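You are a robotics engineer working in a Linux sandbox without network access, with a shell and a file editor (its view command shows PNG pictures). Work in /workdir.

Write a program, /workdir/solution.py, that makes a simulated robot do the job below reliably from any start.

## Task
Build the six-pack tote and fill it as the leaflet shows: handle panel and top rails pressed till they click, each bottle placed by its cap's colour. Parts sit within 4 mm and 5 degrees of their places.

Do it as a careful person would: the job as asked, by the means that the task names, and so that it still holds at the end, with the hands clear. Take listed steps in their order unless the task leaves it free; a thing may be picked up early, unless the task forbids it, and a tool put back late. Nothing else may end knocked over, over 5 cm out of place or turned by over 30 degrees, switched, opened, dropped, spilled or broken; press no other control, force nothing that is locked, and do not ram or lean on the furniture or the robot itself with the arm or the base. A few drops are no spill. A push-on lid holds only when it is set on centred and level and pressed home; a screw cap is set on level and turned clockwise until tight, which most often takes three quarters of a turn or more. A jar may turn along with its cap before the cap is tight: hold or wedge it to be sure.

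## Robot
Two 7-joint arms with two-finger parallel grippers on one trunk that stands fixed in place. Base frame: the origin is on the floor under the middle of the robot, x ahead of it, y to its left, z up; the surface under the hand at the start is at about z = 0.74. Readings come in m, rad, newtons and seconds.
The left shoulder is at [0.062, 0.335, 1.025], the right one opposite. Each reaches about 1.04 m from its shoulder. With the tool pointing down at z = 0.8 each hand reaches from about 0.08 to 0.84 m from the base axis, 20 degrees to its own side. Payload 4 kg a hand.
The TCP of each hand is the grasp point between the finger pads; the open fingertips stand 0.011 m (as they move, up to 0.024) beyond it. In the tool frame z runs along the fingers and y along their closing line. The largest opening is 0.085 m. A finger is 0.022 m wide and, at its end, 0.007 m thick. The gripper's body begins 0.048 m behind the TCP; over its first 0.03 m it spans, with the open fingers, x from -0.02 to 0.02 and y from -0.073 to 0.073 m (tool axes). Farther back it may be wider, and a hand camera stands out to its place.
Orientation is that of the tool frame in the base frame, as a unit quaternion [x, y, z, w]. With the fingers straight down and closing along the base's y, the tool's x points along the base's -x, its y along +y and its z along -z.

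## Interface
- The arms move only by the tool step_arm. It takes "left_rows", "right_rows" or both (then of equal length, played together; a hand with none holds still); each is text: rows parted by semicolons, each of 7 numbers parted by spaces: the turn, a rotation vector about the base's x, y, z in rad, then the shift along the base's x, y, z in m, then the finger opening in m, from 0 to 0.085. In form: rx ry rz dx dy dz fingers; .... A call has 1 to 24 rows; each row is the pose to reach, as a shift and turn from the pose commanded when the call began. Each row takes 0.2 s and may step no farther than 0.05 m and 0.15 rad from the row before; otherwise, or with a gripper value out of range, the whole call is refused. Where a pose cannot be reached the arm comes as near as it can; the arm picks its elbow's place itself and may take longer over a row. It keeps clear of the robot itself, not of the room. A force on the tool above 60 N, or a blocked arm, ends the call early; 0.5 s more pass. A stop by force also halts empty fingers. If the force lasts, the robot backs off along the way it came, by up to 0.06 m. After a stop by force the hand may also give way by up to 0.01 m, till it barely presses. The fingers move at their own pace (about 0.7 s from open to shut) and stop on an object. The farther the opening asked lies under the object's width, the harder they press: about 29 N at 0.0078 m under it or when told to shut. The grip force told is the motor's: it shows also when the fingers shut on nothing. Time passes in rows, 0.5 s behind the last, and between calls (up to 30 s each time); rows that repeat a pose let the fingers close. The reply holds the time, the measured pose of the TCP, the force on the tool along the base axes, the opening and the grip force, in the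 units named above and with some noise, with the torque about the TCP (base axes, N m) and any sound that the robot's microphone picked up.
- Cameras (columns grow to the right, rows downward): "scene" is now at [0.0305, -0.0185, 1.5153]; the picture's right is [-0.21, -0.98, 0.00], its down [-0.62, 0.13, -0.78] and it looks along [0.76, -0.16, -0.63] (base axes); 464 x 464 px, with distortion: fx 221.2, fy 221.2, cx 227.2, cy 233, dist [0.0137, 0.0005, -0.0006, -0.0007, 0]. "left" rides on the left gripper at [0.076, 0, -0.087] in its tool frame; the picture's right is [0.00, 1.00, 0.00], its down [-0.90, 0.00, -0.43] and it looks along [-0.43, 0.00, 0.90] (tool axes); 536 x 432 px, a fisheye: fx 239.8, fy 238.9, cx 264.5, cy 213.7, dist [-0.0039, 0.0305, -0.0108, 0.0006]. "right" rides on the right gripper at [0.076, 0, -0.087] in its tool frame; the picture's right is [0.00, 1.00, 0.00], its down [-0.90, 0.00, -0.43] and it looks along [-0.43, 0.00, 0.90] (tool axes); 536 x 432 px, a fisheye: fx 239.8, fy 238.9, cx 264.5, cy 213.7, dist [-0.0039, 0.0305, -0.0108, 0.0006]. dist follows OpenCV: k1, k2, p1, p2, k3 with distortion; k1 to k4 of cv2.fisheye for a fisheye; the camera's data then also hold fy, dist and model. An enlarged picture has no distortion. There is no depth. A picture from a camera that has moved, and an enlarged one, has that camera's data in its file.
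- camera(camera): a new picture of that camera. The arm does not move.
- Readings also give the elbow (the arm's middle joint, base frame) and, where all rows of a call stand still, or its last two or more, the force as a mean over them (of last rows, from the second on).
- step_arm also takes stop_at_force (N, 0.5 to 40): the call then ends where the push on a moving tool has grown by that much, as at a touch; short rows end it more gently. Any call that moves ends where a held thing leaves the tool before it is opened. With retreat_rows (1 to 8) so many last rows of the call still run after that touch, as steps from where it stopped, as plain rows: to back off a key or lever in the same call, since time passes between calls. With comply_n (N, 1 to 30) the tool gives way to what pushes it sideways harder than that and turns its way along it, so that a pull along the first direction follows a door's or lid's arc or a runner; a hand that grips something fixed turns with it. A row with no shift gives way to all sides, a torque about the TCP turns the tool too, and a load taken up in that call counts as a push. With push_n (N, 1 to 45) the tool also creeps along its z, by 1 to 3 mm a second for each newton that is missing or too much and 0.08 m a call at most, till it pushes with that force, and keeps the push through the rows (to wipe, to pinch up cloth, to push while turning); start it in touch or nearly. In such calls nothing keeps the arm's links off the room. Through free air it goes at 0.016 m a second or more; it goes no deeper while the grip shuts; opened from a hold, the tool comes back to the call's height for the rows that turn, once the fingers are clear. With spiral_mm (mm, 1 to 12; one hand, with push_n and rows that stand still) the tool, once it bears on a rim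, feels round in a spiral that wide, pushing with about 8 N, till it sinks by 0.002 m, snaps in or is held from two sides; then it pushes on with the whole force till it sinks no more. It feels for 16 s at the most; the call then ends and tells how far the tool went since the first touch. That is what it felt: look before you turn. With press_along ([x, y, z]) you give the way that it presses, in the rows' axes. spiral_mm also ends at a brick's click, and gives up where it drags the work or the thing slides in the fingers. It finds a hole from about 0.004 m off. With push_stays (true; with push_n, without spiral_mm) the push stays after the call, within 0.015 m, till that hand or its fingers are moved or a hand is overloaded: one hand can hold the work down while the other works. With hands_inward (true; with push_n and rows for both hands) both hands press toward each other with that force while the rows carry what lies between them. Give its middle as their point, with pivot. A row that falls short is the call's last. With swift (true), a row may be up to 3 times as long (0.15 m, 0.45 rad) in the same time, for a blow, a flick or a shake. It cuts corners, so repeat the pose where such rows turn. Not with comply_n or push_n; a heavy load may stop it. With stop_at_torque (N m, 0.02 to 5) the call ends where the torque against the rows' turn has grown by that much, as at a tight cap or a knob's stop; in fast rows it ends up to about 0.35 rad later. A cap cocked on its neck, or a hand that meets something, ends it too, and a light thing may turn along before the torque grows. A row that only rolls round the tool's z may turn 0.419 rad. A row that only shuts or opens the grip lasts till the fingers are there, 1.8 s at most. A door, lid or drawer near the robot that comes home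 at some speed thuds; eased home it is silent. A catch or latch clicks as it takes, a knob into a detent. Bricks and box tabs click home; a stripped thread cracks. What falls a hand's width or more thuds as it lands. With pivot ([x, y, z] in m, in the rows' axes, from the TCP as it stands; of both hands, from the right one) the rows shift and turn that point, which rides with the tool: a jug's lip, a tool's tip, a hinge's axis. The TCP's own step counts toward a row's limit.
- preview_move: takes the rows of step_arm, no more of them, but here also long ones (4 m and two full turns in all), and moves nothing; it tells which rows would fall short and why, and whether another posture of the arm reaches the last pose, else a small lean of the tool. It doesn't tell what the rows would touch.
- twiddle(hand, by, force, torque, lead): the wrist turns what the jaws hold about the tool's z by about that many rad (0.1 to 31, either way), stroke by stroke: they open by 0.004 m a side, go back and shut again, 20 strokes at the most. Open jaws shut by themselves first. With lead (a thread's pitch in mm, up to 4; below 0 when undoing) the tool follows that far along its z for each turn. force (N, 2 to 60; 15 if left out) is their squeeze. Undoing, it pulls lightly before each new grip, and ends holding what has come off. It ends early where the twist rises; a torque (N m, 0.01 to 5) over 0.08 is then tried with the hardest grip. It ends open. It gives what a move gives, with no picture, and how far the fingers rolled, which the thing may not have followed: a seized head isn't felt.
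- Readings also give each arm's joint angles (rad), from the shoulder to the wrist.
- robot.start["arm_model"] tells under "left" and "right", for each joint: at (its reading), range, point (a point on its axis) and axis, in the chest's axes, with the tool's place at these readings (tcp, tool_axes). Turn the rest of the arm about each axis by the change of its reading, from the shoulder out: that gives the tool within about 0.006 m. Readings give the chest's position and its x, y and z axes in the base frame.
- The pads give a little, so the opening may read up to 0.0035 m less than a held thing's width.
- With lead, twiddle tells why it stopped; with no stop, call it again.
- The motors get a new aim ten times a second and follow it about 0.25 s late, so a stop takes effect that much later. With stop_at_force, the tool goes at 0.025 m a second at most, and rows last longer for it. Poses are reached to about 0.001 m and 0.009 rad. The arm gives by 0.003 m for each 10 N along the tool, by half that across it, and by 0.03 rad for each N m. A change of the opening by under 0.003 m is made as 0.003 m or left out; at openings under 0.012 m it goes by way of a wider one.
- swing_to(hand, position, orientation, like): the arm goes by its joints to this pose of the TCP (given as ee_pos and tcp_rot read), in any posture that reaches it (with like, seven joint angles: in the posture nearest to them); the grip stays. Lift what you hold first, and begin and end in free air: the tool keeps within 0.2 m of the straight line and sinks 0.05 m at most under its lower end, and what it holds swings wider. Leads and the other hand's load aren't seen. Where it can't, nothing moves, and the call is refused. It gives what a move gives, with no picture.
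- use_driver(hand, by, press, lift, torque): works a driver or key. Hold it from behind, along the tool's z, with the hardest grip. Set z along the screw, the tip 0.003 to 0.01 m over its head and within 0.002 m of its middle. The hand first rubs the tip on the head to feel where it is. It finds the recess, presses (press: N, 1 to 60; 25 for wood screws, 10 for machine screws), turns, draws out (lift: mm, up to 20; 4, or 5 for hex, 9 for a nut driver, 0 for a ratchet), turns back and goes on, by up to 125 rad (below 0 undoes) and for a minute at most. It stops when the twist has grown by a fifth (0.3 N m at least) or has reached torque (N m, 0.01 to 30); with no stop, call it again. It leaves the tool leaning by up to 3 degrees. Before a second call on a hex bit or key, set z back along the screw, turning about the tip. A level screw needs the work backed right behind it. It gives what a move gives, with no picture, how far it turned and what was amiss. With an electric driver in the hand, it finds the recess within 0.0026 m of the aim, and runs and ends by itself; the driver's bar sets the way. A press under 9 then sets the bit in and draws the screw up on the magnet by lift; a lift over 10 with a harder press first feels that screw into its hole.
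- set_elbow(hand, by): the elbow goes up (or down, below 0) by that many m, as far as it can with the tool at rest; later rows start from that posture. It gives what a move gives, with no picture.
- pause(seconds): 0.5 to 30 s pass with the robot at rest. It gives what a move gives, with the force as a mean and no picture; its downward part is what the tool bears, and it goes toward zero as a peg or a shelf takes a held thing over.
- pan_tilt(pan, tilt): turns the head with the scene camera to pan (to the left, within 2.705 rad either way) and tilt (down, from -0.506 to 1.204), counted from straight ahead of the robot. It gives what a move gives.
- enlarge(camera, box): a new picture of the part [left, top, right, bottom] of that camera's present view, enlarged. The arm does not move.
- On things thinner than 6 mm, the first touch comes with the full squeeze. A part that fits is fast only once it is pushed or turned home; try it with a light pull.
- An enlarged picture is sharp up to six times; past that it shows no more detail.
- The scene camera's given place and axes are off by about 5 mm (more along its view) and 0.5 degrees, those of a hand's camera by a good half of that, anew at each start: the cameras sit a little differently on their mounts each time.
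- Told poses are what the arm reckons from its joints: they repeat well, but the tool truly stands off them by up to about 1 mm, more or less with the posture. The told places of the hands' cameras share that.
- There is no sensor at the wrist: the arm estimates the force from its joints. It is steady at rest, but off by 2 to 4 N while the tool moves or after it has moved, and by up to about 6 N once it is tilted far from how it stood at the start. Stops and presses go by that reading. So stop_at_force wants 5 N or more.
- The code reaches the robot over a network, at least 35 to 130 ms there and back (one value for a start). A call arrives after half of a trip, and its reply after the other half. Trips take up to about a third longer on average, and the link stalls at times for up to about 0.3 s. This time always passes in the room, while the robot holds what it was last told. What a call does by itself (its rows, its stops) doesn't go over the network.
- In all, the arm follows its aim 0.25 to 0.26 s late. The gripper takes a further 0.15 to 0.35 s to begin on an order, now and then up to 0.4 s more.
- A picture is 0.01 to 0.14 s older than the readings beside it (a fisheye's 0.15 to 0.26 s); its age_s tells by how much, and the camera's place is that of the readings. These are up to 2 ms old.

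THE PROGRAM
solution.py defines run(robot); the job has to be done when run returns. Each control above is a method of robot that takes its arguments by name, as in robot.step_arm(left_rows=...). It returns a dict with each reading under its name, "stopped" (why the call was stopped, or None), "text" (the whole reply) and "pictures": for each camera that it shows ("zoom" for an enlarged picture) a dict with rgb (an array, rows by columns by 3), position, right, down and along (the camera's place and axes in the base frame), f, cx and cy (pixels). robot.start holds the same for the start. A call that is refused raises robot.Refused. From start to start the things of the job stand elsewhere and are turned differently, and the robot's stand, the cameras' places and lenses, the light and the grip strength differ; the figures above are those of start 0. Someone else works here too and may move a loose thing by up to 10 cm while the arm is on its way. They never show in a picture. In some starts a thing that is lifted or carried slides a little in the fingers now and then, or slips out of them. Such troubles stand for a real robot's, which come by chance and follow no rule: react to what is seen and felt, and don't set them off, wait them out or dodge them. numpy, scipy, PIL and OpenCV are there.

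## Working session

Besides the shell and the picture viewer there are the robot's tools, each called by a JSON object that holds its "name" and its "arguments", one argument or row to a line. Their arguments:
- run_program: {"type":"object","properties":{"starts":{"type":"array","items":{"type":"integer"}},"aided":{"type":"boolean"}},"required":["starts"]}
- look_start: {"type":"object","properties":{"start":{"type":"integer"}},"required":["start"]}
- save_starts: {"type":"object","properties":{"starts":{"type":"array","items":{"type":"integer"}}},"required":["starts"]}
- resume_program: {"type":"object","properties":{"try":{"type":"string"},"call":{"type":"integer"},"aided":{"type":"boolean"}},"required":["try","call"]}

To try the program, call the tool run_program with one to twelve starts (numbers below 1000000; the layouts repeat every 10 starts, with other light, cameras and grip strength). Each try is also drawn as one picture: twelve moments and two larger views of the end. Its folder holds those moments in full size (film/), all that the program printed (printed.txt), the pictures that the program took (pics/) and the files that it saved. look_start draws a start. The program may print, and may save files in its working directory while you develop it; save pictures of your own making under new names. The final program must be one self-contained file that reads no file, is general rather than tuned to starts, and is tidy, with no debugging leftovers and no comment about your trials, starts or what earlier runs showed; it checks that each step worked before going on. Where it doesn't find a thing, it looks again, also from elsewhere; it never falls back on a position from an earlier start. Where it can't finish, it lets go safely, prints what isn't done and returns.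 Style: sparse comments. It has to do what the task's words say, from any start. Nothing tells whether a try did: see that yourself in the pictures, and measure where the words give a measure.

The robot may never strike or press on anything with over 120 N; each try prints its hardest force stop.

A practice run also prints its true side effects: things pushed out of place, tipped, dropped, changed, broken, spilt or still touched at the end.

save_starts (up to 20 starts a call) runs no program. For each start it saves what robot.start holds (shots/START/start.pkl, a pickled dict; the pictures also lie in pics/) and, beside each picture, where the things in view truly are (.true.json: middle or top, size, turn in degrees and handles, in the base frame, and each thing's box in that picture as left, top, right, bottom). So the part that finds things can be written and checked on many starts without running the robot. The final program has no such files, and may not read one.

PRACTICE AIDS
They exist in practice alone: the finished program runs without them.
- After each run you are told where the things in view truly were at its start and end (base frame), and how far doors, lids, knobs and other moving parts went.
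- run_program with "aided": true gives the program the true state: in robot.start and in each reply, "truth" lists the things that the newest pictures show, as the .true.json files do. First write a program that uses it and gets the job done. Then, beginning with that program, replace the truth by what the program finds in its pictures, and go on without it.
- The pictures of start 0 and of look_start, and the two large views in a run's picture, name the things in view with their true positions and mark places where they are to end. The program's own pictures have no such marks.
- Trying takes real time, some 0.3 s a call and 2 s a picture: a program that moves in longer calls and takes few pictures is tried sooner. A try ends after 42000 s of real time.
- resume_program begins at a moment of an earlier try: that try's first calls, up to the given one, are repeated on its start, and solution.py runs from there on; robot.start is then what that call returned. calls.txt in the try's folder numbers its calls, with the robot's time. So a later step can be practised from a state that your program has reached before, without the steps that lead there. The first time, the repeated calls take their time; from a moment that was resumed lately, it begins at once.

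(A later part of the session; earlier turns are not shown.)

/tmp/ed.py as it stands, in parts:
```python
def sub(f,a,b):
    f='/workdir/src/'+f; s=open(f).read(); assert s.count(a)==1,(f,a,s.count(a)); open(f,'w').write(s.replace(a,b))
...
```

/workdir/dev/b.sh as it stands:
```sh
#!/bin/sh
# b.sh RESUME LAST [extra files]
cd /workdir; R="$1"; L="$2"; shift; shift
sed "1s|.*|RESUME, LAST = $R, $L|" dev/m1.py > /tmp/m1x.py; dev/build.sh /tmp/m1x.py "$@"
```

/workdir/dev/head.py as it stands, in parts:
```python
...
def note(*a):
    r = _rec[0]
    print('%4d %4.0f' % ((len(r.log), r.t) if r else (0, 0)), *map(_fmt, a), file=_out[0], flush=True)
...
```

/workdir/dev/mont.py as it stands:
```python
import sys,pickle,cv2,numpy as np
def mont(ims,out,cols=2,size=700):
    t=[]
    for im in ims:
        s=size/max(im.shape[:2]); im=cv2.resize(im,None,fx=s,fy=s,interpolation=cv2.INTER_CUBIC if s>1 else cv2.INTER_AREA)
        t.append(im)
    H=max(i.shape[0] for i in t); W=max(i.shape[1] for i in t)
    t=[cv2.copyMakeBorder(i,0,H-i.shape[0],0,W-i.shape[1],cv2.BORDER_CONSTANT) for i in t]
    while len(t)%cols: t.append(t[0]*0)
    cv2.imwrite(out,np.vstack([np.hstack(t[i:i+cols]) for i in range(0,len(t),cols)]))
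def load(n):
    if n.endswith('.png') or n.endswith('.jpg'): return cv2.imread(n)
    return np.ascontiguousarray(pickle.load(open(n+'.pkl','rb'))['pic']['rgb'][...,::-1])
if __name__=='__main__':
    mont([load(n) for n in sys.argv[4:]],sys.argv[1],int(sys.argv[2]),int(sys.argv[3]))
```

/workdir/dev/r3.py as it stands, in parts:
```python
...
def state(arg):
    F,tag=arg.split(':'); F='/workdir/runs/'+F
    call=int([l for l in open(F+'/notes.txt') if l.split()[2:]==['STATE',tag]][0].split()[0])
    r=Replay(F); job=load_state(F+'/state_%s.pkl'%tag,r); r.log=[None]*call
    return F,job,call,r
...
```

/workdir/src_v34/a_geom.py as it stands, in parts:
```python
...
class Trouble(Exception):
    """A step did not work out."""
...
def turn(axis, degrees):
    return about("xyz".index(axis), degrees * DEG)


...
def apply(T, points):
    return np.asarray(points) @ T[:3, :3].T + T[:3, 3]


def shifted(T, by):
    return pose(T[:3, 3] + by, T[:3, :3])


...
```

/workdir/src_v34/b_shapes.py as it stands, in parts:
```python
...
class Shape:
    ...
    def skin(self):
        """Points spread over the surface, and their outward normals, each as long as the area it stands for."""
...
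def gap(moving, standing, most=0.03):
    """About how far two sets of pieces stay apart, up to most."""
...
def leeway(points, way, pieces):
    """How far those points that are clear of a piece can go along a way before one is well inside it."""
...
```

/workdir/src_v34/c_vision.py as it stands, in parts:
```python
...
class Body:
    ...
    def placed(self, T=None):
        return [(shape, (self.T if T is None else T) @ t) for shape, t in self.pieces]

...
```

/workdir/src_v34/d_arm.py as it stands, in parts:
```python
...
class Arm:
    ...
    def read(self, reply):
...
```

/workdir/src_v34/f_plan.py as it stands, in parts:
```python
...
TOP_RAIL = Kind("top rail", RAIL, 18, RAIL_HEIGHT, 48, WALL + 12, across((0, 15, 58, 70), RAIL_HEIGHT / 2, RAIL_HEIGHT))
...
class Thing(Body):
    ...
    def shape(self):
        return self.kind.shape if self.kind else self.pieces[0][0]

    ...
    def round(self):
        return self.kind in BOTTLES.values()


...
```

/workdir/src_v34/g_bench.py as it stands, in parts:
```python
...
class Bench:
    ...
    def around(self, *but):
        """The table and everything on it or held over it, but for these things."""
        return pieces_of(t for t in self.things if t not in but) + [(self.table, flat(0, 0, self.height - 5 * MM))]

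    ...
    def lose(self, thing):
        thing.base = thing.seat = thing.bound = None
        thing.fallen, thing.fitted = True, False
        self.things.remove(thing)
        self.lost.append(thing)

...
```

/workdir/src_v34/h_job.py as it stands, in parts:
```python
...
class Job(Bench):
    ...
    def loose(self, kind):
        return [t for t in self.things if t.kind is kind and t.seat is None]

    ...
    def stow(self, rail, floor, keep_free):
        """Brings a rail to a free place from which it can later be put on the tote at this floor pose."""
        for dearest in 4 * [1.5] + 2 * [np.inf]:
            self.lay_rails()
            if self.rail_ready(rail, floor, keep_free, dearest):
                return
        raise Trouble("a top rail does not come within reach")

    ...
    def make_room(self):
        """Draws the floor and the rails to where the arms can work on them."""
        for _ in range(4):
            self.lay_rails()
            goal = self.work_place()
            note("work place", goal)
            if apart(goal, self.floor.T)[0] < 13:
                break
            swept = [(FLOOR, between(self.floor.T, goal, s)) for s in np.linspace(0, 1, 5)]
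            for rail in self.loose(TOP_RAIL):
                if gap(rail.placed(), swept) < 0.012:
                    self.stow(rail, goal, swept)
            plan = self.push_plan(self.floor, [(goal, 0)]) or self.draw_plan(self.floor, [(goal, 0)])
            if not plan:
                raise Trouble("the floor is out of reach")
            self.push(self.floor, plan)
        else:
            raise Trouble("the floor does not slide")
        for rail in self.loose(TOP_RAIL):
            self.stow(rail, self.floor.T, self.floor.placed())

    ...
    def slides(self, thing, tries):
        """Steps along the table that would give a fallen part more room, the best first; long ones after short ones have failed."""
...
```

```bash
cd /workdir; ls runs/054_start193 runs/054_start193/pics | head -40; sed -n 1,60p dev/inj.py; grep -n -B12 -A6 "LET divider" runs/054_start193/notes.txt | cut -c1-200; grep -n -B12 -A6 "LET handle" runs/054_start199/notes.txt | cut -c1-200
```

```text
runs/054_start193:
calls.txt
film
film.png
log.pkl
notes.txt
pics
printed.txt
solution.py
state_0.pkl
state_1.pkl
state_2.pkl
state_3.pkl
state_e11.pkl
state_e13.pkl
state_e3.pkl
state_e5.pkl
state_e7.pkl
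state_e9.pkl
state_l10.pkl
state_l12.pkl
state_l2.pkl
state_l4.pkl
state_l6.pkl
state_l8.pkl

runs/054_start193/pics:
000_left.json
000_left.png
000_right.json
000_right.png
000_scene.json
000_scene.png
007_scene.json
007_scene.png
009_scene.json
009_scene.png
010_zoom.json
010_zoom.png
011_zoom.json
# lets parts go on the way, to practise getting them back
INJ = dict(rows=None, picks=0, at=None)
_send, _take = Arm.send, Job.take
def send(self, poses, **options):
    if self.load and INJ['rows'] is not None:
        k = INJ['rows']; INJ['rows'] -= len(poses)
        if k < len(poses) and not options:
            INJ['rows'] = None; k = max(k, 0)
            poses = (list(poses) + [poses[-1]] * 3)[:k + 3]
            rows = [[*Rotation.from_matrix(T[:3, :3] @ self.aim[:3, :3].T).as_rotvec(), *(T[:3, 3] - self.aim[:3, 3]), 0 if i < k else min(self.held_width + 0.008, WIDE)] for i, T in enumerate(poses)]
            self.read(self.robot.step_arm(**{self.name + "_rows": "; ".join(" ".join(f"{x:.5f}" for x in row) for row in rows[:24])}))
            self.aim = self.T; thing, self.load = self.load, None
            self.grip(0); self.load = thing
            note('LET', thing.name, thing.T); raise Slipped(self)
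    return _send(self, poses, **options)
def take(self, thing, plan):
    if INJ['at'] is None:
        s = self.robot.start; p = next(iter(s['pictures'].values()))
        INJ['rng'] = rng = np.random.default_rng(int(p['f'] * 1e4) + SALT)
        a = int(rng.integers(*FIRST)); INJ['at'] = [a, a + int(rng.integers(1, 3))]; note('INJECT', INJ['at'])
    INJ['rows'] = None
    if not thing.fallen and (RAILS_TOO or thing.kind is not TOP_RAIL):
        INJ['picks'] += 1
        if INJ['picks'] in INJ['at']: INJ['rows'] = int(INJ['rng'].integers(*ROWS))
    return _take(self, thing, plan)
Arm.send, Job.take = send, take
def before_step(job):
    global LAST
    if INJ['at'] and INJ['picks'] + 1 >= INJ['at'][1] and not any(t.fallen for t in job.things): LAST = min(LAST, job.done + 1)
SALT, FIRST, ROWS, RAILS_TOO = 11, (1, 8), (8, 30), False
46- 208  353 room 14.01 0.00
47- 215  360 sight 0.98 1210 0.96 251 [-0.04  0.07  0.04  0.03  0.02  0.02] [-0.46 -0.17 -0.95  0.02  0.13  0.08]
48- 218  365 down [ 0.07  0.49  0.2   0.16 -0.12 -0.11] [0.  0.3 1.8]
49- 221  365 sight 0.93 954 0.91 107 [-0.32  0.13  0.06  0.02  0.    0.02] [-0.05  0.06 -0.17  0.05 -0.03  0.03]
50- 221  365 seat 0.72 0.16
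51- 226  369 sight 0.93 1034 0.94 170 [ 0.16  0.38  0.04  0.02  0.01 -0.  ] [-0.3   0.04 -0.16 -0.27  0.26  0.06]
52- 226  369 CHECK divider True [-0.11  0.13 -0.21 -0.1   0.1  -0.05]
53- 226  369 STATE 3
54- 232  383 PLAN divider left -0.83 [638.4 97.0 818.6|-179.97 -6.97 -11.44] [603.1 -110.7 817.1|-179.93 -6.95 0.04]
55- 238  393 approach divider 0.96 0.98 [-0.06 -0.13  0.13  0.18 -0.01 -0.05]
56- 241  398 took 6.10 34.10 [ 0.76 -0.53  0.16 -0.09 -0.19 -0.23]
57- 244  408 TEXT heard: thud, thud
58: 244  408 LET divider [653.9 -0.6 886.3|0.24 0.27 -6.30]
59- 244  408 AGAIN the divider has slipped in the fingers
60- 248  416 STATE l2
61- 250  416 still divider 0.98 138
62- 250  416 still end panel 0.94 195
63- 250  416 still end panel 0.99 293
64- 259  441 marks [  1.  -3.  -5. -10. -11.] 8
152- 441  809 sight 0.97 1406 0.98 78 [ 0.08 -0.04 -0.01 -0.   -0.    0.01] [-0.17  0.04 -0.14 -0.09  0.22 -0.02]
153- 441  809 seat 0.52 0.23
154- 446  812 sight 0.96 1471 0.96 138 [ 0.09  0.08 -0.02 -0.   -0.   -0.  ] [-0.12  0.06  0.03 -0.02  0.12 -0.06]
155- 446  812 CHECK divider True [-0.44  0.23  0.05  0.04 -0.07 -0.02]
156- 446  812 STATE 4
157- 452  826 PLAN handle panel left -0.26 [678.8 216.3 955.8|-179.98 -40.07 -2.89] [625.7 -138.4 953.9|-179.94 -40.07 -90.86]
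158- 453  828 AGAIN it found no way there; nothing moved
159- 454  828 PLAN handle panel left -0.22 [678.8 216.3 963.8|-179.98 -40.07 -2.89] [625.7 -138.4 961.9|-179.94 -40.07 -90.86]
160- 459  835 approach handle panel 0.97 0.98 [-0.45  0.89 -0.2   0.   -0.02  0.04]
161- 462  840 took 7.90 37.90 [ 0.09 -0.12  0.21  0.16 -0.21  0.01]
162- 467  857 TEXT heard: thud
163- 468  858 TEXT heard: thud
164: 468  858 LET handle panel [630.0 102.4 877.5|0.14 0.02 -63.93]
165- 468  858 AGAIN the handle panel has slipped in the fingers
166- 472  867 STATE l8
167- 474  867 still divider 0.98 162
168- 474  867 still end panel 0.96 235
169- 474  867 still end panel 0.99 349
170- 474  867 still divider 0.99 157
```

```bash
cd /workdir; ls runs/054_start193/film; ls runs/054_start193/pics | sed -n 150,200p | tr '\n' ' '; echo; ls runs/054_start199/pics | grep -E "^4[67]" | tr '\n' ' '; echo;  ls runs/054_start194/pics | grep -E "^2[3-9]" | tr '\n' ' '
```

```text
00_0s.png
01_42s.png
02_80s.png
03_138s.png
04_204s.png
05_287s.png
06_406s.png
07_674s.png
08_940s.png
09_1172s.png
10_1388s.png
11_1660s.png
209_zoom.png 210_left.json 210_left.png 211_right.json 211_right.png 214_zoom.json 214_zoom.png 215_left.json 215_left.png 216_right.json 216_right.png 223_zoom.json 223_zoom.png 227_left.json 227_left.png 228_zoom.json 228_zoom.png 239_zoom.json 239_zoom.png 240_left.json 240_left.png 241_right.json 241_right.png 246_zoom.json 246_zoom.png 247_zoom.json 247_zoom.png 248_zoom.json 248_zoom.png 253_zoom.json 253_zoom.png 254_left.json 254_left.png 255_right.json 255_right.png 258_zoom.json 258_zoom.png 259_left.json 259_left.png 260_right.json 260_right.png 267_zoom.json 267_zoom.png 272_left.json 272_left.png 273_zoom.json 273_zoom.png 285_zoom.json 285_zoom.png 286_zoom.json 286_zoom.png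 
461_zoom.json 461_zoom.png 462_left.json 462_left.png 463_right.json 463_right.png 466_zoom.json 466_zoom.png 467_zoom.json 467_zoom.png 468_right.json 468_right.png 472_zoom.json 472_zoom.png 473_left.json 473_left.png 474_right.json 474_right.png 476_zoom.json 476_zoom.png 477_left.json 477_left.png 478_right.json 478_right.png 
230_left.json 230_left.png 231_right.json 231_right.png 237_zoom.json 237_zoom.png 238_zoom.json 238_zoom.png 239_zoom.json 239_zoom.png 243_zoom.json 243_zoom.png 244_left.json 244_left.png 245_right.json 245_right.png 248_zoom.json 248_zoom.png 249_left.json 249_left.png 250_right.json 250_right.png 258_zoom.json 258_zoom.png 263_right.json 263_right.png 264_zoom.json 264_zoom.png 280_zoom.json 280_zoom.png 281_zoom.json 281_zoom.png 282_zoom.json 282_zoom.png 283_zoom.json 283_zoom.png 284_zoom.json 284_zoom.png 287_left.json 287_left.png 291_right.json 291_right.png 294_zoom.json 294_zoom.png 299_right.json 299_right.png 
```

View /workdir/runs/054_start194/film.png

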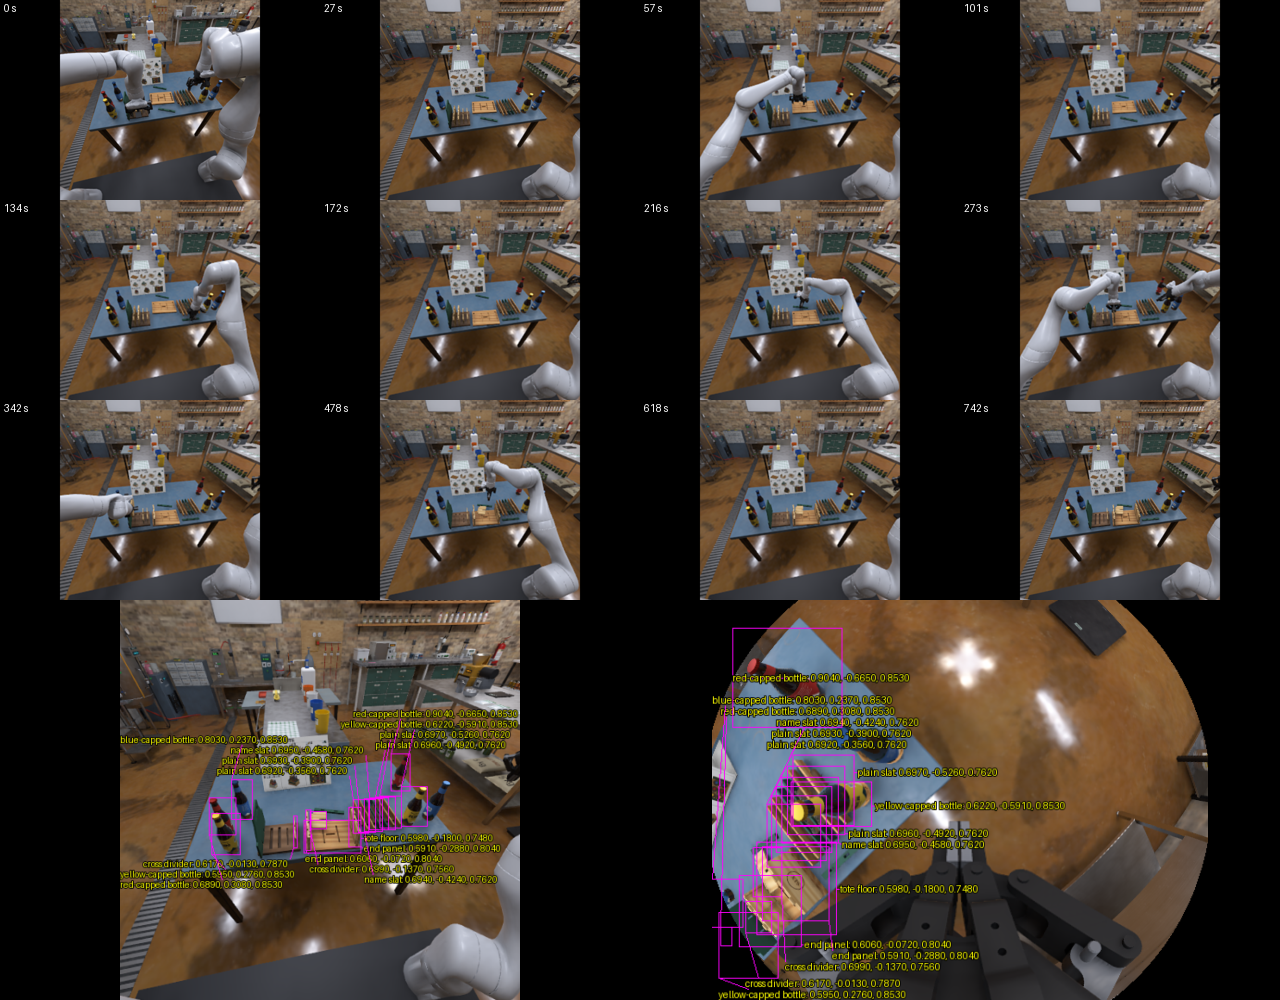

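```bash
cd /workdir; python3 dev/mont.py /tmp/m.png 3 420 runs/054_start194/pics/{258_zoom,264_zoom,280_zoom,287_left,291_right,294_zoom}.png; sed -n '/STATE l2/,/STATE l7/p' runs/054_start194/notes.txt | cut -c1-200; cat dev/r3.py
```

```text
 243  426 STATE l2
 245  426 still end panel 0.99 229
 245  426 still end panel 1.00 349
 256  452 marks [ 43.  14.  -4. -46. -46.] 8
 256  452 marks [74. 69. 49. 44. 19.] 2
 256  452 match divider 0.76 236 [695.0 -163.0 759.8|85.68 6.82 -19.01]
 256  452 marks [77. 12.] 0
 256  452 marks [93. 79. 77. 76. 49.] 3
 256  452 match divider 0.86 228 [694.5 -162.4 754.7|87.25 11.10 -18.70]
 256  452 TRACKED divider [703.6 -134.6 753.3|87.25 11.10 -18.70] [199.33]
 256  452 STATE t2
 257  452 options []
 257  452 DRAG right False [10.12 28.24  0.  ] [694.0 -226.2 778.7|180.00 0.00 70.29]
 262  480 marks [98. 11.] 0
 262  480 match divider 0.89 223 [693.3 -161.8 756.0|87.47 11.13 -18.68]
 262  480 approach divider 0.89 0.89 [-1.52  1.14 -0.14  0.21  0.02 -0.03]
 269  498 STATE l3
 271  498 still end panel 0.99 229
 271  498 still end panel 0.99 349
 282  523 marks [ 40.  21.   8.   4. -42.] 10
 282  523 marks [86. 79. 61. 57. 39.] 0
 282  523 match divider 0.92 183 [702.8 -136.2 752.6|88.75 10.69 -11.43]
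 282  523 marks [73. 21.] 0
 282  523 match divider 0.86 180 [703.4 -136.3 751.9|88.79 10.74 -11.47]
 282  523 TRACKED divider [709.1 -107.6 751.3|88.79 10.74 -11.47] [199.21]
 282  523 STATE t3
 282  523 options []
 282  523 STATE e4
 282  523 AGAIN the divider lies where no hand gets at it
 282  523 STATE l5
 284  523 still end panel 0.99 229
 284  523 still end panel 0.99 349
 295  566 marks [86. 85. 84. 56. 48.] 3
 295  566 match divider 0.90 187 [702.2 -136.3 753.3|88.71 10.84 -11.40]
 295  566 marks [88. 18.] 0
 295  566 match divider 0.92 186 [702.4 -136.3 753.0|88.69 10.86 -11.42]
 295  566 TRACKED divider [708.1 -107.6 752.3|88.69 10.86 -11.42] [199.9]
 295  566 STATE t5
 296  566 options []
 296  566 STATE e6
 296  566 AGAIN the divider lies where no hand gets at it
 296  566 STATE l7
# r3.py RUN_startS:lK ... : replays the first look after a loss, shows clues
exec(open('/workdir/dev/top.py').read())
import sys,re
def state(arg):
    F,tag=arg.split(':'); F='/workdir/runs/'+F
    call=int([l for l in open(F+'/notes.txt') if l.split()[2:]==['STATE',tag]][0].split()[0])
    r=Replay(F); job=load_state(F+'/state_%s.pkl'%tag,r); r.log=[None]*call
    return F,job,call,r
if __name__=='__main__' and len(sys.argv)>1 and sys.argv[0].endswith('r3.py'):
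    ims=[]
    for arg in sys.argv[1:]:
        F,job,call,r=state(arg); thing=job.lost[-1]
        pics=[i+1 for i in range(call,call+14) if r.all[i][2]['pictures']]
        vs=views_at(F,job,pics); print([(c,v.camera) for c,v in zip(pics,vs)])
        ov=[v for v in vs if v.camera=='scene'][2 if len(job.family(job.floor))>0 else 0]
        c=Clues(ov,thing.shape.colour,job.around(),*thing.trace)
        box=apply(thing.T,thing.shape.hull)
        ims+=[crop(thing.trace[0],box,40,400),crop(ov,box,40,400)]
        ov.picture=dict(ov.picture,rgb=(np.clip(c.votes*127+128,0,255)/1.3*ov.white.mean()).astype(np.uint8)[...,None].repeat(3,2)); ims.append(crop(ov,box,40,400))
    mont(ims,'/tmp/m.png',3,330)
```

View /tmp/m.png

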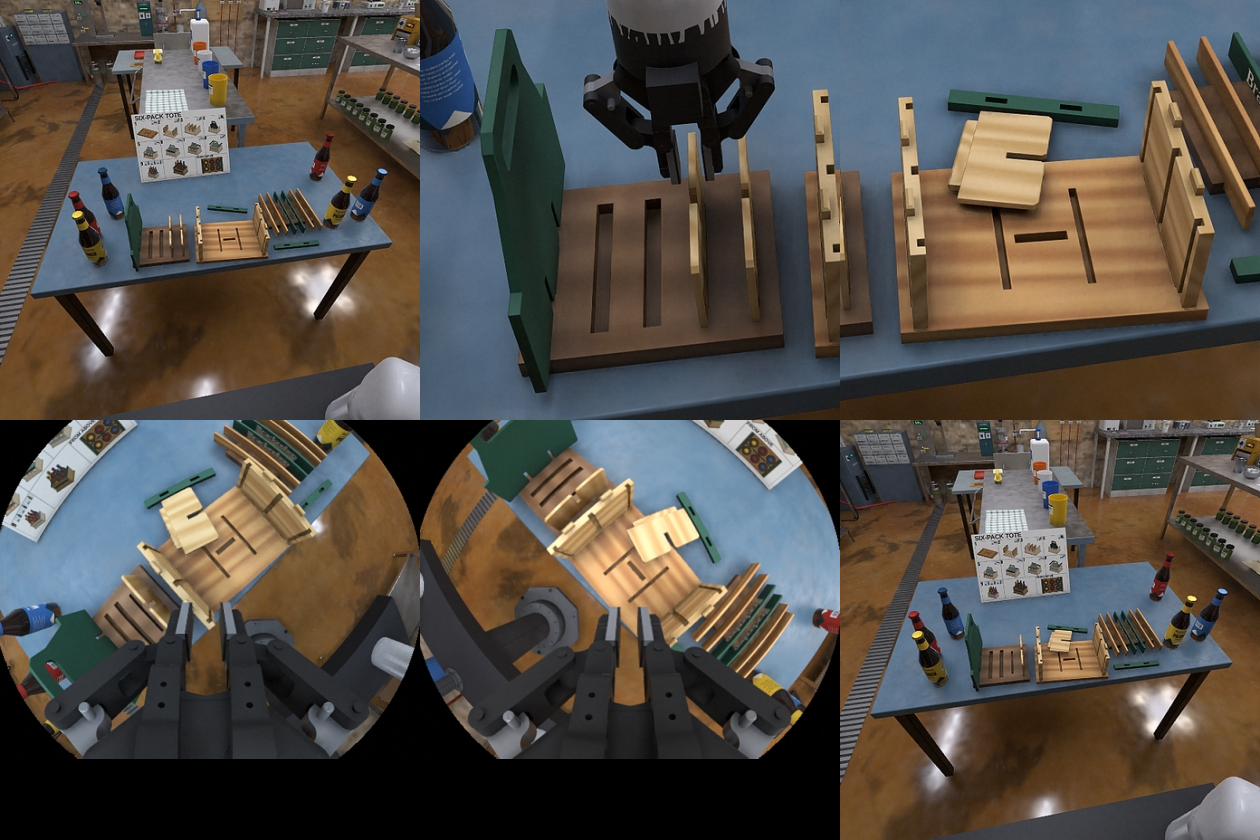

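```bash
cd /workdir; grep -n "def leeway" -A22 src/*.py | cut -c1-190; grep -n "def levelled" -A10 src/*.py | cut -c1-190; grep -n "class Relief" -A32 src/*.py | cut -c1-190; cat dev/top.py | head -40
```

```text
src/b_shapes.py:289:def leeway(points, way, pieces):
src/b_shapes.py-290-    """How far those points that are clear of a piece can go along a way before one is well inside it."""
src/b_shapes.py-291-    free = np.inf
src/b_shapes.py-292-    for shape, T in pieces:
src/b_shapes.py-293-        for planes in shape.solids:
src/b_shapes.py-294-            heights = apply(inv(T), points) @ planes[:, :3].T + planes[:, 3]
src/b_shapes.py-295-            rate = planes[:, :3] @ (way @ T[:3, :3]) + 1e-12
src/b_shapes.py-296-            reach = (-2.4 * MM - heights[heights.max(1) > MM]) / rate
src/b_shapes.py-297-            enter, leave = reach[:, rate < 0].max(1), reach[:, rate > 0].min(1)
src/b_shapes.py-298-            free = min(free, enter[(enter > 0) & (enter < leave)].min(initial=np.inf))
src/b_shapes.py-299-    return free
src/a_geom.py:68:def levelled(T, point):
src/a_geom.py-69-    """T turned about one of its own points till its y stands upright."""
src/a_geom.py-70-    turning = Rotation.align_vectors([UP], [T[:3, 1] * math.copysign(1, T[2, 1])])[0].as_matrix()
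src/a_geom.py-71-    return pose(apply(T, point), turning @ T[:3, :3]) @ pose(-point)
src/a_geom.py-72-
src/a_geom.py-73-
src/a_geom.py-74-def nudged(T, d):
src/a_geom.py-75-    """T shifted by d[:3] and turned by d[3:] about its origin, in its own axes."""
src/a_geom.py-76-    return T @ pose(d[:3], Rotation.from_rotvec(d[3:]).as_matrix())
src/a_geom.py-77-
src/a_geom.py-78-
src/c_x_fallen.py:7:class Relief:
src/c_x_fallen.py-8-    """A map of the height of whatever stands on the table."""
src/c_x_fallen.py-9-    CORNER, CELL, SIZE = np.array([0.3, -1.0]), 0.003, (340, 600)
src/c_x_fallen.py-10-
src/c_x_fallen.py-11-    def __init__(self, pieces, level):
src/c_x_fallen.py-12-        cells = np.dstack(np.meshgrid(*map(np.arange, self.SIZE))).reshape(-1, 2)
src/c_x_fallen.py-13-        sky = np.array([0.7, 0, 1000])
src/c_x_fallen.py-14-        share = cast(sky, np.c_[self.CORNER + self.CELL * cells, np.full(len(cells), level)], pieces)[0]
src/c_x_fallen.py-15-        self.level = level
src/c_x_fallen.py-16-        self.heights = (sky[2] + np.minimum(share, 1) * (level - sky[2])).reshape(self.SIZE[::-1]).astype(np.float32)
src/c_x_fallen.py-17-
src/c_x_fallen.py-18-    def rise(self, points):
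src/c_x_fallen.py-19-        """How far each set of points has to go up to rest on the relief."""
src/c_x_fallen.py-20-        return (sample(self.heights, (points[..., :2] - self.CORNER) / self.CELL, self.level) - points[..., 2]).max(1)
src/c_x_fallen.py-21-
src/c_x_fallen.py-22-    def ground(self, places):
src/c_x_fallen.py-23-        """The points just over the relief at some places."""
src/c_x_fallen.py-24-        points = np.c_[places, np.zeros(len(places))]
src/c_x_fallen.py-25-        return points + np.outer(self.rise(points[:, None]) + 5 * MM, UP)
src/c_x_fallen.py-26-
src/c_x_fallen.py-27-
src/c_x_fallen.py-28-class Clues:
src/c_x_fallen.py-29-    """How much each pixel of an enlarged view speaks for or against a part of some colour; the last of the known pieces is the table."""
src/c_x_fallen.py-30-
src/c_x_fallen.py-31-    def __init__(self, view, colour, known, earlier=None, vacated=()):
src/c_x_fallen.py-32-        self.view, self.eye = view, view.T[:3, 3]
src/c_x_fallen.py-33-        rays = view.rays(np.dstack(np.meshgrid(*map(np.arange, view.size)))[::2, ::2])
src/c_x_fallen.py-34-        pieces = known + view.blockers
src/c_x_fallen.py-35-        depth, which = (a.reshape(rays.shape[:2]) for a in cast(self.eye, self.eye + rays.reshape(-1, 3), pieces))
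src/c_x_fallen.py-36-        same = np.array([shape.colour not in ("table", "green" if colour == "wood" else "wood") for shape, _ in pieces] + [True])
src/c_x_fallen.py-37-        sides = np.array([plane for plane in known[-1][0].solids[0] if abs(plane[2]) < 0.5])
src/c_x_fallen.py-38-        on_rim = ((self.eye + rays * np.minimum(depth, 9)[..., None]) @ sides[:, :3].T + sides[:, 3]).max(2) > -0.018
src/c_x_fallen.py-39-
exec(open('/workdir/dev/rep.py').read())
COL={'wood':(120,180,220),'green':(60,140,40),'rack':(40,70,110),'paper':(230,230,230),'red':(40,40,220),'yellow':(0,220,240),'blue':(220,90,30),'glass':(20,40,60),'None':(150,150,150)}
def top(pieces,rim=None,s=560,extra=()):
    im=np.full((int(.85*s),int(1.5*s),3),255,np.uint8)
    P=lambda p:np.round(np.c_[(0.62-np.asarray(p)[:,1])*s,(1.2-np.asarray(p)[:,0])*s]).astype(np.int32)
    if rim is not None: cv2.fillConvexPoly(im,P(rim),(200,190,170))
    for x in np.arange(.4,1.21,.1): cv2.line(im,(0,int((1.2-x)*s)),(im.shape[1],int((1.2-x)*s)),(220,220,220)); cv2.putText(im,'%.1f'%x,(0,int((1.2-x)*s)),0,.4,0)
    for y in np.arange(-.8,.61,.1): cv2.line(im,(int((.62-y)*s),0),(int((.62-y)*s),im.shape[0]),(220,220,220)); cv2.putText(im,'%.1f'%y,(int((.62-y)*s),im.shape[0]-3),0,.35,0)
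    L=[(apply(T,c),sh.colour) for sh,T in pieces for c in sh.corners]
    for c,col in sorted(L,key=lambda l:l[0][:,2].max()):
        h=cv2.convexHull(P(c)); cv2.fillConvexPoly(im,h,COL.get(str(col),(150,150,150))); cv2.polylines(im,[h],True,(0,0,0),1)
    return im
class Stub:
    def __init__(self,start): self.start=start
def world(folder,cls=None):
    w=pickle.load(open(folder+'/world.pkl','rb')); st=pickle.load(open(folder+'/log.pkl','rb'))['start']
    b=(cls or Bench)(Stub(st)); b.rim,b.height=w['rim'],w['height']
    b.table=Shape().solid([(*c/MM,z) for c in b.rim for z in (-40,0)])
    kinds={k.name:k for k in [END_PANEL,CROSS_DIVIDER,HANDLE_PANEL,PLAIN,NAMED,TOP_RAIL,*BOTTLES.values()]}
    shapes={'floor':FLOOR,'leaflet':LEAFLET,'panel rack':PANEL_RACK,'slat rack':SLAT_RACK}
    b.things=[part(kinds[n],T) if n in kinds else Thing(n,shapes[n],T) for n,T,_ in w['things']]
    for t,(_,_,i) in zip(b.things,w['things']): t.base=None if i is None else b.things[i]
    b.floor,b.leaflet=b.things[:2]
    g=grid(np.array([.8,0]),.96,.012); g=np.c_[g,np.full(len(g),b.height)]; b.top=g[b.on_table(g,.01)]
    for a in b.arms.values(): a.T=a.aim=a.rest; a.elbow=a.posture(a.T)[1]
    return b
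def views_at(folder,job,calls):
    r=Replay(folder); out=[]
    for c in calls:
        n,kw,rep=r.all[c-1]
        if not rep['pictures']: continue
        for i in range(c-1,-1,-1):
            if 'left_ee_pos' in r.all[i][2]:
                for a in job.arms.values(): l,a.load=a.load,None; a.read(r.all[i][2]); a.load=l
                break
        cam=kw['camera']
        bl=[p for name,a in job.arms.items() for p in a.pieces() if name!=cam or p[0] is not CAMERA]
        out.append(View(r.pic(c-1),cam,job.eyes.mount[cam],job.eyes.white[cam],bl))
    return out
def crop(v,pts,m=14,size=600,marks=()):
```

```bash
cd /workdir; dev/b.sh None 99 >/dev/null; head -12 dev/rep.py; cat > /tmp/t194.py <<'E'
exec(open('/workdir/dev/r3.py').read().split("if __name__")[0])
F,job,call,r=state('054_start194:t3')
thing=[t for t in job.things if t.fallen][0]
known=job.around(thing); pts=np.vstack([apply(thing.T,thing.shape.skin[0]),apply(thing.T,thing.shape.wires)])
for h in range(0,360,15):
    way=turn('z',h)[:,0]
    print(h,[ (s.colour,round(leeway(pts,way,[(s,T)])*1000)) for s,T in known if leeway(pts,way,[(s,T)])<0.3])
for tries in (0,1,3):
    print(tries,[np.round(s[:2]*1000).tolist() for s in job.slides(thing,tries)])
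E
python3 /tmp/t194.py
```

```text
# replay harness: exec(open('dev/rep.py').read()); robot=Replay('runs/..'); then call job code
exec(open('/workdir/dev/off.py').read())
exec(open('/workdir/dev/head.py').read())
import os
class Done(BaseException): pass
class Replay:
    class Refused(Exception): pass
    def __init__(self,folder,upto=1e9):
        d=pickle.load(open(folder+'/log.pkl','rb')); self.start,self.all=d['start'],d['log']; self.log=[]; self.t=0; self.upto=upto
        self.files=[f for f in sorted(glob.glob(folder+'/pics/*.png'),key=lambda f:int(os.path.basename(f).split('_')[0])) if not os.path.basename(f).startswith('000')]
        k=max(len(self.files)-sum(len(r['pictures']) for _,_,r in self.all),0); self.file_of={}
        for i,(n,kw,r) in enumerate(self.all):
0 [('green', 4)]
15 [('green', 5)]
30 [('wood', 14), ('green', 6)]
45 [('wood', 10), ('green', 9)]
60 [('wood', 8), ('green', 18)]
75 [('wood', 84), ('wood', 8), ('green', 231)]
90 [('rack', 61), ('wood', 73), ('wood', 8), ('green', 224), ('wood', 60)]
105 [('rack', 64), ('wood', 76), ('wood', 8), ('green', 234), ('wood', 12)]
120 [('rack', 71), ('wood', 86), ('wood', 9), ('green', 262), ('wood', 7)]
135 [('rack', 88), ('wood', 106), ('wood', 12), ('wood', 5)]
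150 [('rack', 127), ('wood', 174), ('wood', 17), ('wood', 4)]
165 [('wood', 39), ('wood', 4)]
180 [('wood', 4)]
195 [('wood', 4)]
210 [('wood', 195), ('wood', 5)]
225 [('wood', 144), ('wood', 6), ('green', 224)]
240 [('wood', 125), ('rack', 180), ('wood', 200), ('wood', 240), ('green', 280), ('wood', 9)]
255 [('wood', 119), ('rack', 159), ('wood', 177), ('wood', 213), ('green', 248), ('green', 284), ('wood', 19), ('green', 137)]
270 [('wood', 118), ('rack', 155), ('wood', 170), ('wood', 204), ('green', 238), ('green', 272), ('green', 11)]
285 [('wood', 129), ('rack', 169), ('wood', 174), ('wood', 209), ('green', 244), ('green', 281), ('green', 7)]
300 [('wood', 205), ('wood', 246), ('green', 291), ('green', 6)]
315 [('green', 5)]
330 [('green', 4)]
345 [('green', 4)]
0 []
1 []
3 []
```

```bash
cd /workdir; cat /tmp/ed.py | head -20; python3 - <<'E'
exec(open('/tmp/ed.py').read())
sub('h_job.py','''        if not plan:
            self.lose(thing)
            raise Trouble(f"the {thing.name} lies where no hand gets at it")
        note("DRAG"''','''        if not plan:
            for rail in self.loose(TOP_RAIL):
                if thing.kind is not TOP_RAIL and gap(rail.placed(), thing.placed()) < 0.03:
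                    self.stow(rail, self.floor.T, self.floor.placed() + [(thing.shape, shifted(thing.T, (rail.T - thing.T)[:3, 3] / 2))])
            self.lose(thing)
            raise Trouble(f"the {thing.name} lies where no hand gets at it")
        note("DRAG"''')
E
cat dev/b.sh; dev/b.sh "['054_start194/state_t3']" 4; cat dev/head.py | head -60; cat src/z*.py 2>/dev/null | head -50
```

```text
def sub(f,a,b):
    f='/workdir/src/'+f; s=open(f).read(); assert s.count(a)==1,(f,a,s.count(a)); open(f,'w').write(s.replace(a,b))
def cut(f,a,z,b):
    f='/workdir/src/'+f; s=open(f).read(); assert s.count(a)==1,(f,a,s.count(a)); i=s.index(a); j=s.index(z,i+1) if z else len(s); open(f,'w').write(s[:i]+b+s[j:])
#!/bin/sh
# b.sh RESUME LAST [extra files]
cd /workdir; R="$1"; L="$2"; shift; shift
sed "1s|.*|RESUME, LAST = $R, $L|" dev/m1.py > /tmp/m1x.py; dev/build.sh /tmp/m1x.py "$@"
# ---- dev only
import pickle as _pk, time as _time, traceback as _tb
np.set_printoptions(precision=2, suppress=True, linewidth=220)
class Recorder:
    def __init__(self, robot):
        self._r, self.start, self.Refused, self.log, self.t = robot, robot.start, robot.Refused, [], 0
    def __getattr__(self, name):
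        def call(**kw):
            r = getattr(self._r, name)(**kw)
            self.t = r.get('t', self.t)
            slim = dict(r); slim['pictures'] = {k: {a: b for a, b in p.items() if a != 'rgb'} for k, p in (r.get('pictures') or {}).items()}
            self.log.append((name, kw, slim))
            if r.get('stopped'): note('STOP', r['stopped'][8:75])
            extra = [l for l in r['text'].splitlines() if name not in ('camera', 'enlarge') and not l.startswith(('t:', 'left_', 'right_', 'chest', 'head pan', 'stopped', 'left joints allow', 'right joints allow'))]
            extra = [l for l in extra if name != 'set_elbow']
            if extra: note('TEXT', ' / '.join(extra)[:300])
            return r
        return call
    def save(self):
        _pk.dump(dict(start=self.start, log=self.log), open('log.pkl', 'wb'))
_rec, _out = [None], [None]
def _fmt(x):
    if isinstance(x, np.ndarray) and x.shape == (4, 4):
        return '[%.1f %.1f %.1f|%.2f %.2f %.2f]' % (*(x[:3, 3] / MM), *Rotation.from_matrix(x[:3, :3]).as_euler('xyz', degrees=True))
    if isinstance(x, str) and x.startswith('stopped in'): return 'stopped'
    if isinstance(x, (float, np.floating)): return '%.2f' % x
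    return str(x)
def note(*a):
    r = _rec[0]
    print('%4d %4.0f' % ((len(r.log), r.t) if r else (0, 0)), *map(_fmt, a), file=_out[0], flush=True)
def run(robot):
    rec = _rec[0] = Recorder(robot); _out[0] = open('notes.txt', 'w')
    try: main(rec)
    except Exception as e:
        note(_tb.format_exc() if not isinstance(e, Trouble) else 'TROUBLE ' + str(e)); print(repr(e)[:100])
    finally: rec.save(); _out[0].close()
def _named():
    out = {}
    for k, v in globals().items():
        if isinstance(v, (Shape, Kind, type)) or k in ('LEAFLET', 'LEAFLET_FOOT'): out[k] = v
    for c in CAPS:
        out['B' + c] = BOTTLES[c]; out['P' + c] = bottle_pieces(c)
    return out
def save_state(job, tag):
    ids = {id(v): k for k, v in _named().items() if not isinstance(v, type) or v.__module__ == Job.__module__}; ids[id(job.robot)] = 'robot'
    class P(_pk.Pickler):
        def persistent_id(self, o): return ids.get(id(o))
    for v in job.eyes.lens.values(): v.image = None; v.picture = {k: x for k, x in v.picture.items() if k != 'rgb'}
    P(open('state_%s.pkl' % tag, 'wb')).dump(job); note('STATE', tag)
def load_state(path, robot):
    names = dict(_named(), robot=robot)
    class U(_pk.Unpickler):
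        def persistent_load(self, k): return names[k]
    return U(open(path, 'rb')).load()
```

```bash
cd /workdir; python3 - <<'E'
exec(open('/tmp/ed.py').read())
sub('h_job.py','self.floor.placed() + [(thing.shape, shifted(thing.T, (rail.T - thing.T)[:3, 3] / 2))])','self.floor.placed() + rail.placed())')
E
cat dev/m1.py; dev/b.sh "['054_start194/state_t3']" 4
```

```text
RESUME, LAST = None, 99
def main(robot):
    if RESUME:
        jobs = [load_state('/workdir/runs/%s.pkl' % r, robot) for r in RESUME]
        def off(j):
            if 'left_ee_pos' in robot.start: return sum(np.abs(j.arms[h].T[:3, 3] - robot.start[h + '_ee_pos']).sum() for h in HANDS)
            return min(np.linalg.norm(j.eyes.place(h)[:3, 3] - p['position']) for h in j.eyes.lens for p in robot.start['pictures'].values())
        job = min(jobs, key=off); note('resumed', [off(j) for j in jobs]); upgrade(job)
    else:
        job = Job(robot); job.prepare(); job.done = 0; save_state(job, 0)
    while job.missing() and job.done < LAST:
        before_step(job)
        job.persist(job.fit_next); job.done = len(job.steps) - len(job.missing()); save_state(job, job.done)
        if not job.missing(): job.persist(job.inspect)
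    job.let_go()
    note('DONE'); job.eyes.look('scene', together(job.family(job.floor)).corners(), 0.03)
def before_step(job): pass
def upgrade(job):
    if not hasattr(job, 'lost'): job.lost, job.rng = [], np.random.default_rng(0)
    for t in job.things:
        for k, v in dict(fallen=False, fitted=t.seat is not None, trace=(), bound=None).items(): t.__dict__.setdefault(k, v)
    for t in job.things + job.lost:
        if t.__dict__.get('origin') is None: t.origin = t.trace[1][0][1] if t.trace else t.T
    job.table.colour = "table"; job.trouble = None; job.barred = []
    for t in job.things + job.lost: t.__dict__.pop('shape', None)
_persist, _errs = Job.persist, [0]
def persist(self, step):
    seen = []
    def once():
        if len(seen) > 5 and len(set(seen[-6:])) == 1: raise RuntimeError('gave up: ' + seen[-1])
        try: return step()
        except Trouble as e:
            seen.append(str(e)); _errs[0] += 1
            if not isinstance(e, Slipped) and not isinstance(self.robot, Replay): save_state(self, 'e%d' % _errs[0])
            raise
    return _persist(self, once)
Job.persist = persist
Replay = globals().get('Replay', type(None))
_review = Job.review
def review(self):
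    if not self.lost or isinstance(self.robot, Replay): return _review(self)
    self.park_free(); _errs[0] += 1; save_state(self, 'l%d' % _errs[0]); _review(self); save_state(self, 't%d' % _errs[0])
Job.review = review
_upgrade = upgrade
def upgrade(job):
    _upgrade(job)
    for a in job.arms.values(): a.rest = pose((0.47, 0.77 * a.side, 1.12), pointing(42 * a.side, 18))
```

{"name": "resume_program", "arguments": {
  "try": "054_start194",
  "call": 282
}}

```text
start 194: the program ran to its end; ended at 799 s after 149 calls; force stops 0; side effects: none; picture: runs/055_start194/film.png
truly, at the start (base frame, m): tote floor middle [0.74, -0.193, 0.748], turned -94.0 degrees; end panel middle [0.619, 0.064, 0.806], turned -92.0 degrees; cross divider middle [0.617, -0.012, 0.787], turned -2.0 degrees; end panel middle [0.62, 0.102, 0.806], turned -92.0 degrees; cross divider middle [0.618, 0.026, 0.787], turned -2.0 degrees; plain slat middle [0.692, -0.356, 0.762], turned 2.0 degrees; plain slat middle [0.693, -0.39, 0.762], turned 2.0 degrees; name slat middle [0.694, -0.424, 0.762], turned 2.0 degrees; name slat middle [0.695, -0.458, 0.762], turned 2.0 degrees; plain slat middle [0.696, -0.492, 0.762], turned 2.0 degrees; plain slat middle [0.697, -0.526, 0.762], turned 2.0 degrees; yellow-capped bottle middle [0.595, 0.276, 0.853], turned -117.0 degrees; red-capped bottle middle [0.689, 0.308, 0.853], turned -100.0 degrees; blue-capped bottle middle [0.803, 0.237, 0.853], turned 63.0 degrees; yellow-capped bottle middle [0.622, -0.591, 0.853], turned -88.0 degrees; red-capped bottle middle [0.904, -0.665, 0.853], turned 40.0 degrees
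truly, at the end (base frame, m): tote floor middle [0.598, -0.18, 0.748], turned -94.0 degrees; end panel middle [0.606, -0.072, 0.804], turned 86.0 degrees; cross divider middle [0.601, -0.145, 0.785], turned -4.0 degrees; end panel middle [0.591, -0.288, 0.804], turned -94.0 degrees; cross divider middle [0.596, -0.215, 0.785], turned -4.0 degrees; plain slat middle [0.692, -0.356, 0.762], turned 2.0 degrees; plain slat middle [0.693, -0.39, 0.762], turned 2.0 degrees; name slat middle [0.694, -0.424, 0.762], turned 2.0 degrees; name slat middle [0.695, -0.458, 0.762], turned 2.0 degrees; plain slat middle [0.696, -0.492, 0.762], turned 2.0 degrees; plain slat middle [0.697, -0.526, 0.762], turned 2.0 degrees; yellow-capped bottle middle [0.595, 0.276, 0.853], turned -117.0 degrees; red-capped bottle middle [0.689, 0.308, 0.853], turned -100.0 degrees; blue-capped bottle middle [0.803, 0.237, 0.853], turned 63.0 degrees; yellow-capped bottle middle [0.622, -0.591, 0.853], turned -88.0 degrees; red-capped bottle middle [0.904, -0.665, 0.853], turned 40.0 degrees
```

```bash
cd /workdir; grep -E "AGAIN|DROP|LET|ADOPT|DRAG|PICK|DONE|PLAN|DIRECT|MEET" runs/055_start194/notes.txt | cut -c1-160; cp -r src src_v35; python3 dev/final.py; python3 -m py_compile solution.py && grep -c "#" solution.py; grep -n "#" solution.py | cut -c1-140
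```

```text
  22  560 AGAIN the divider lies where no hand gets at it
  34  587 PICK right 0.91 70.00 [762.1 -153.7 759.3|178.90 -11.10 -10.90]
  45  622 MEET right 0.00 [768.4 -197.2 946.5|-152.54 86.98 21.09] [733.9 -209.5 884.4|-174.16 69.59 -90.98] [706.1 -190.5 953.6|176.97 62.65 170.98] True
 108  736 PLAN divider right -0.22 [607.6 -11.5 817.4|179.99 -0.07 -1.31] [591.4 -143.7 815.0|-179.98 0.11 -3.60]
 148  799 DONE
2897 lines, longest 156
15
32:# ---------------------------------------------------------------- poses
118:# ---------------------------------------------------------------- shapes (drawn in mm)
417:# ---------------------------------------------------------------- pictures and edge fitting
419:# Each material's span of red over green, green over blue and brightness, as logarithms.
742:# ---------------------------------------------------------------- finding a part that has fallen
859:# ---------------------------------------------------------------- arms
1048:# ---------------------------------------------------------------- cameras
1110:# ---------------------------------------------------------------- the things of the job, grasps and routes
1458:# ---------------------------------------------------------------- knowing where things are
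1786:                    # A rail that is not seen may lie under a fallen part.
1887:# ---------------------------------------------------------------- the job
1968:    # ------------------------------------------------------------ making room
2142:    # ------------------------------------------------------------ taking and putting
2310:    # ------------------------------------------------------------ getting fallen parts back
2523:    # ------------------------------------------------------------ fitting parts
```

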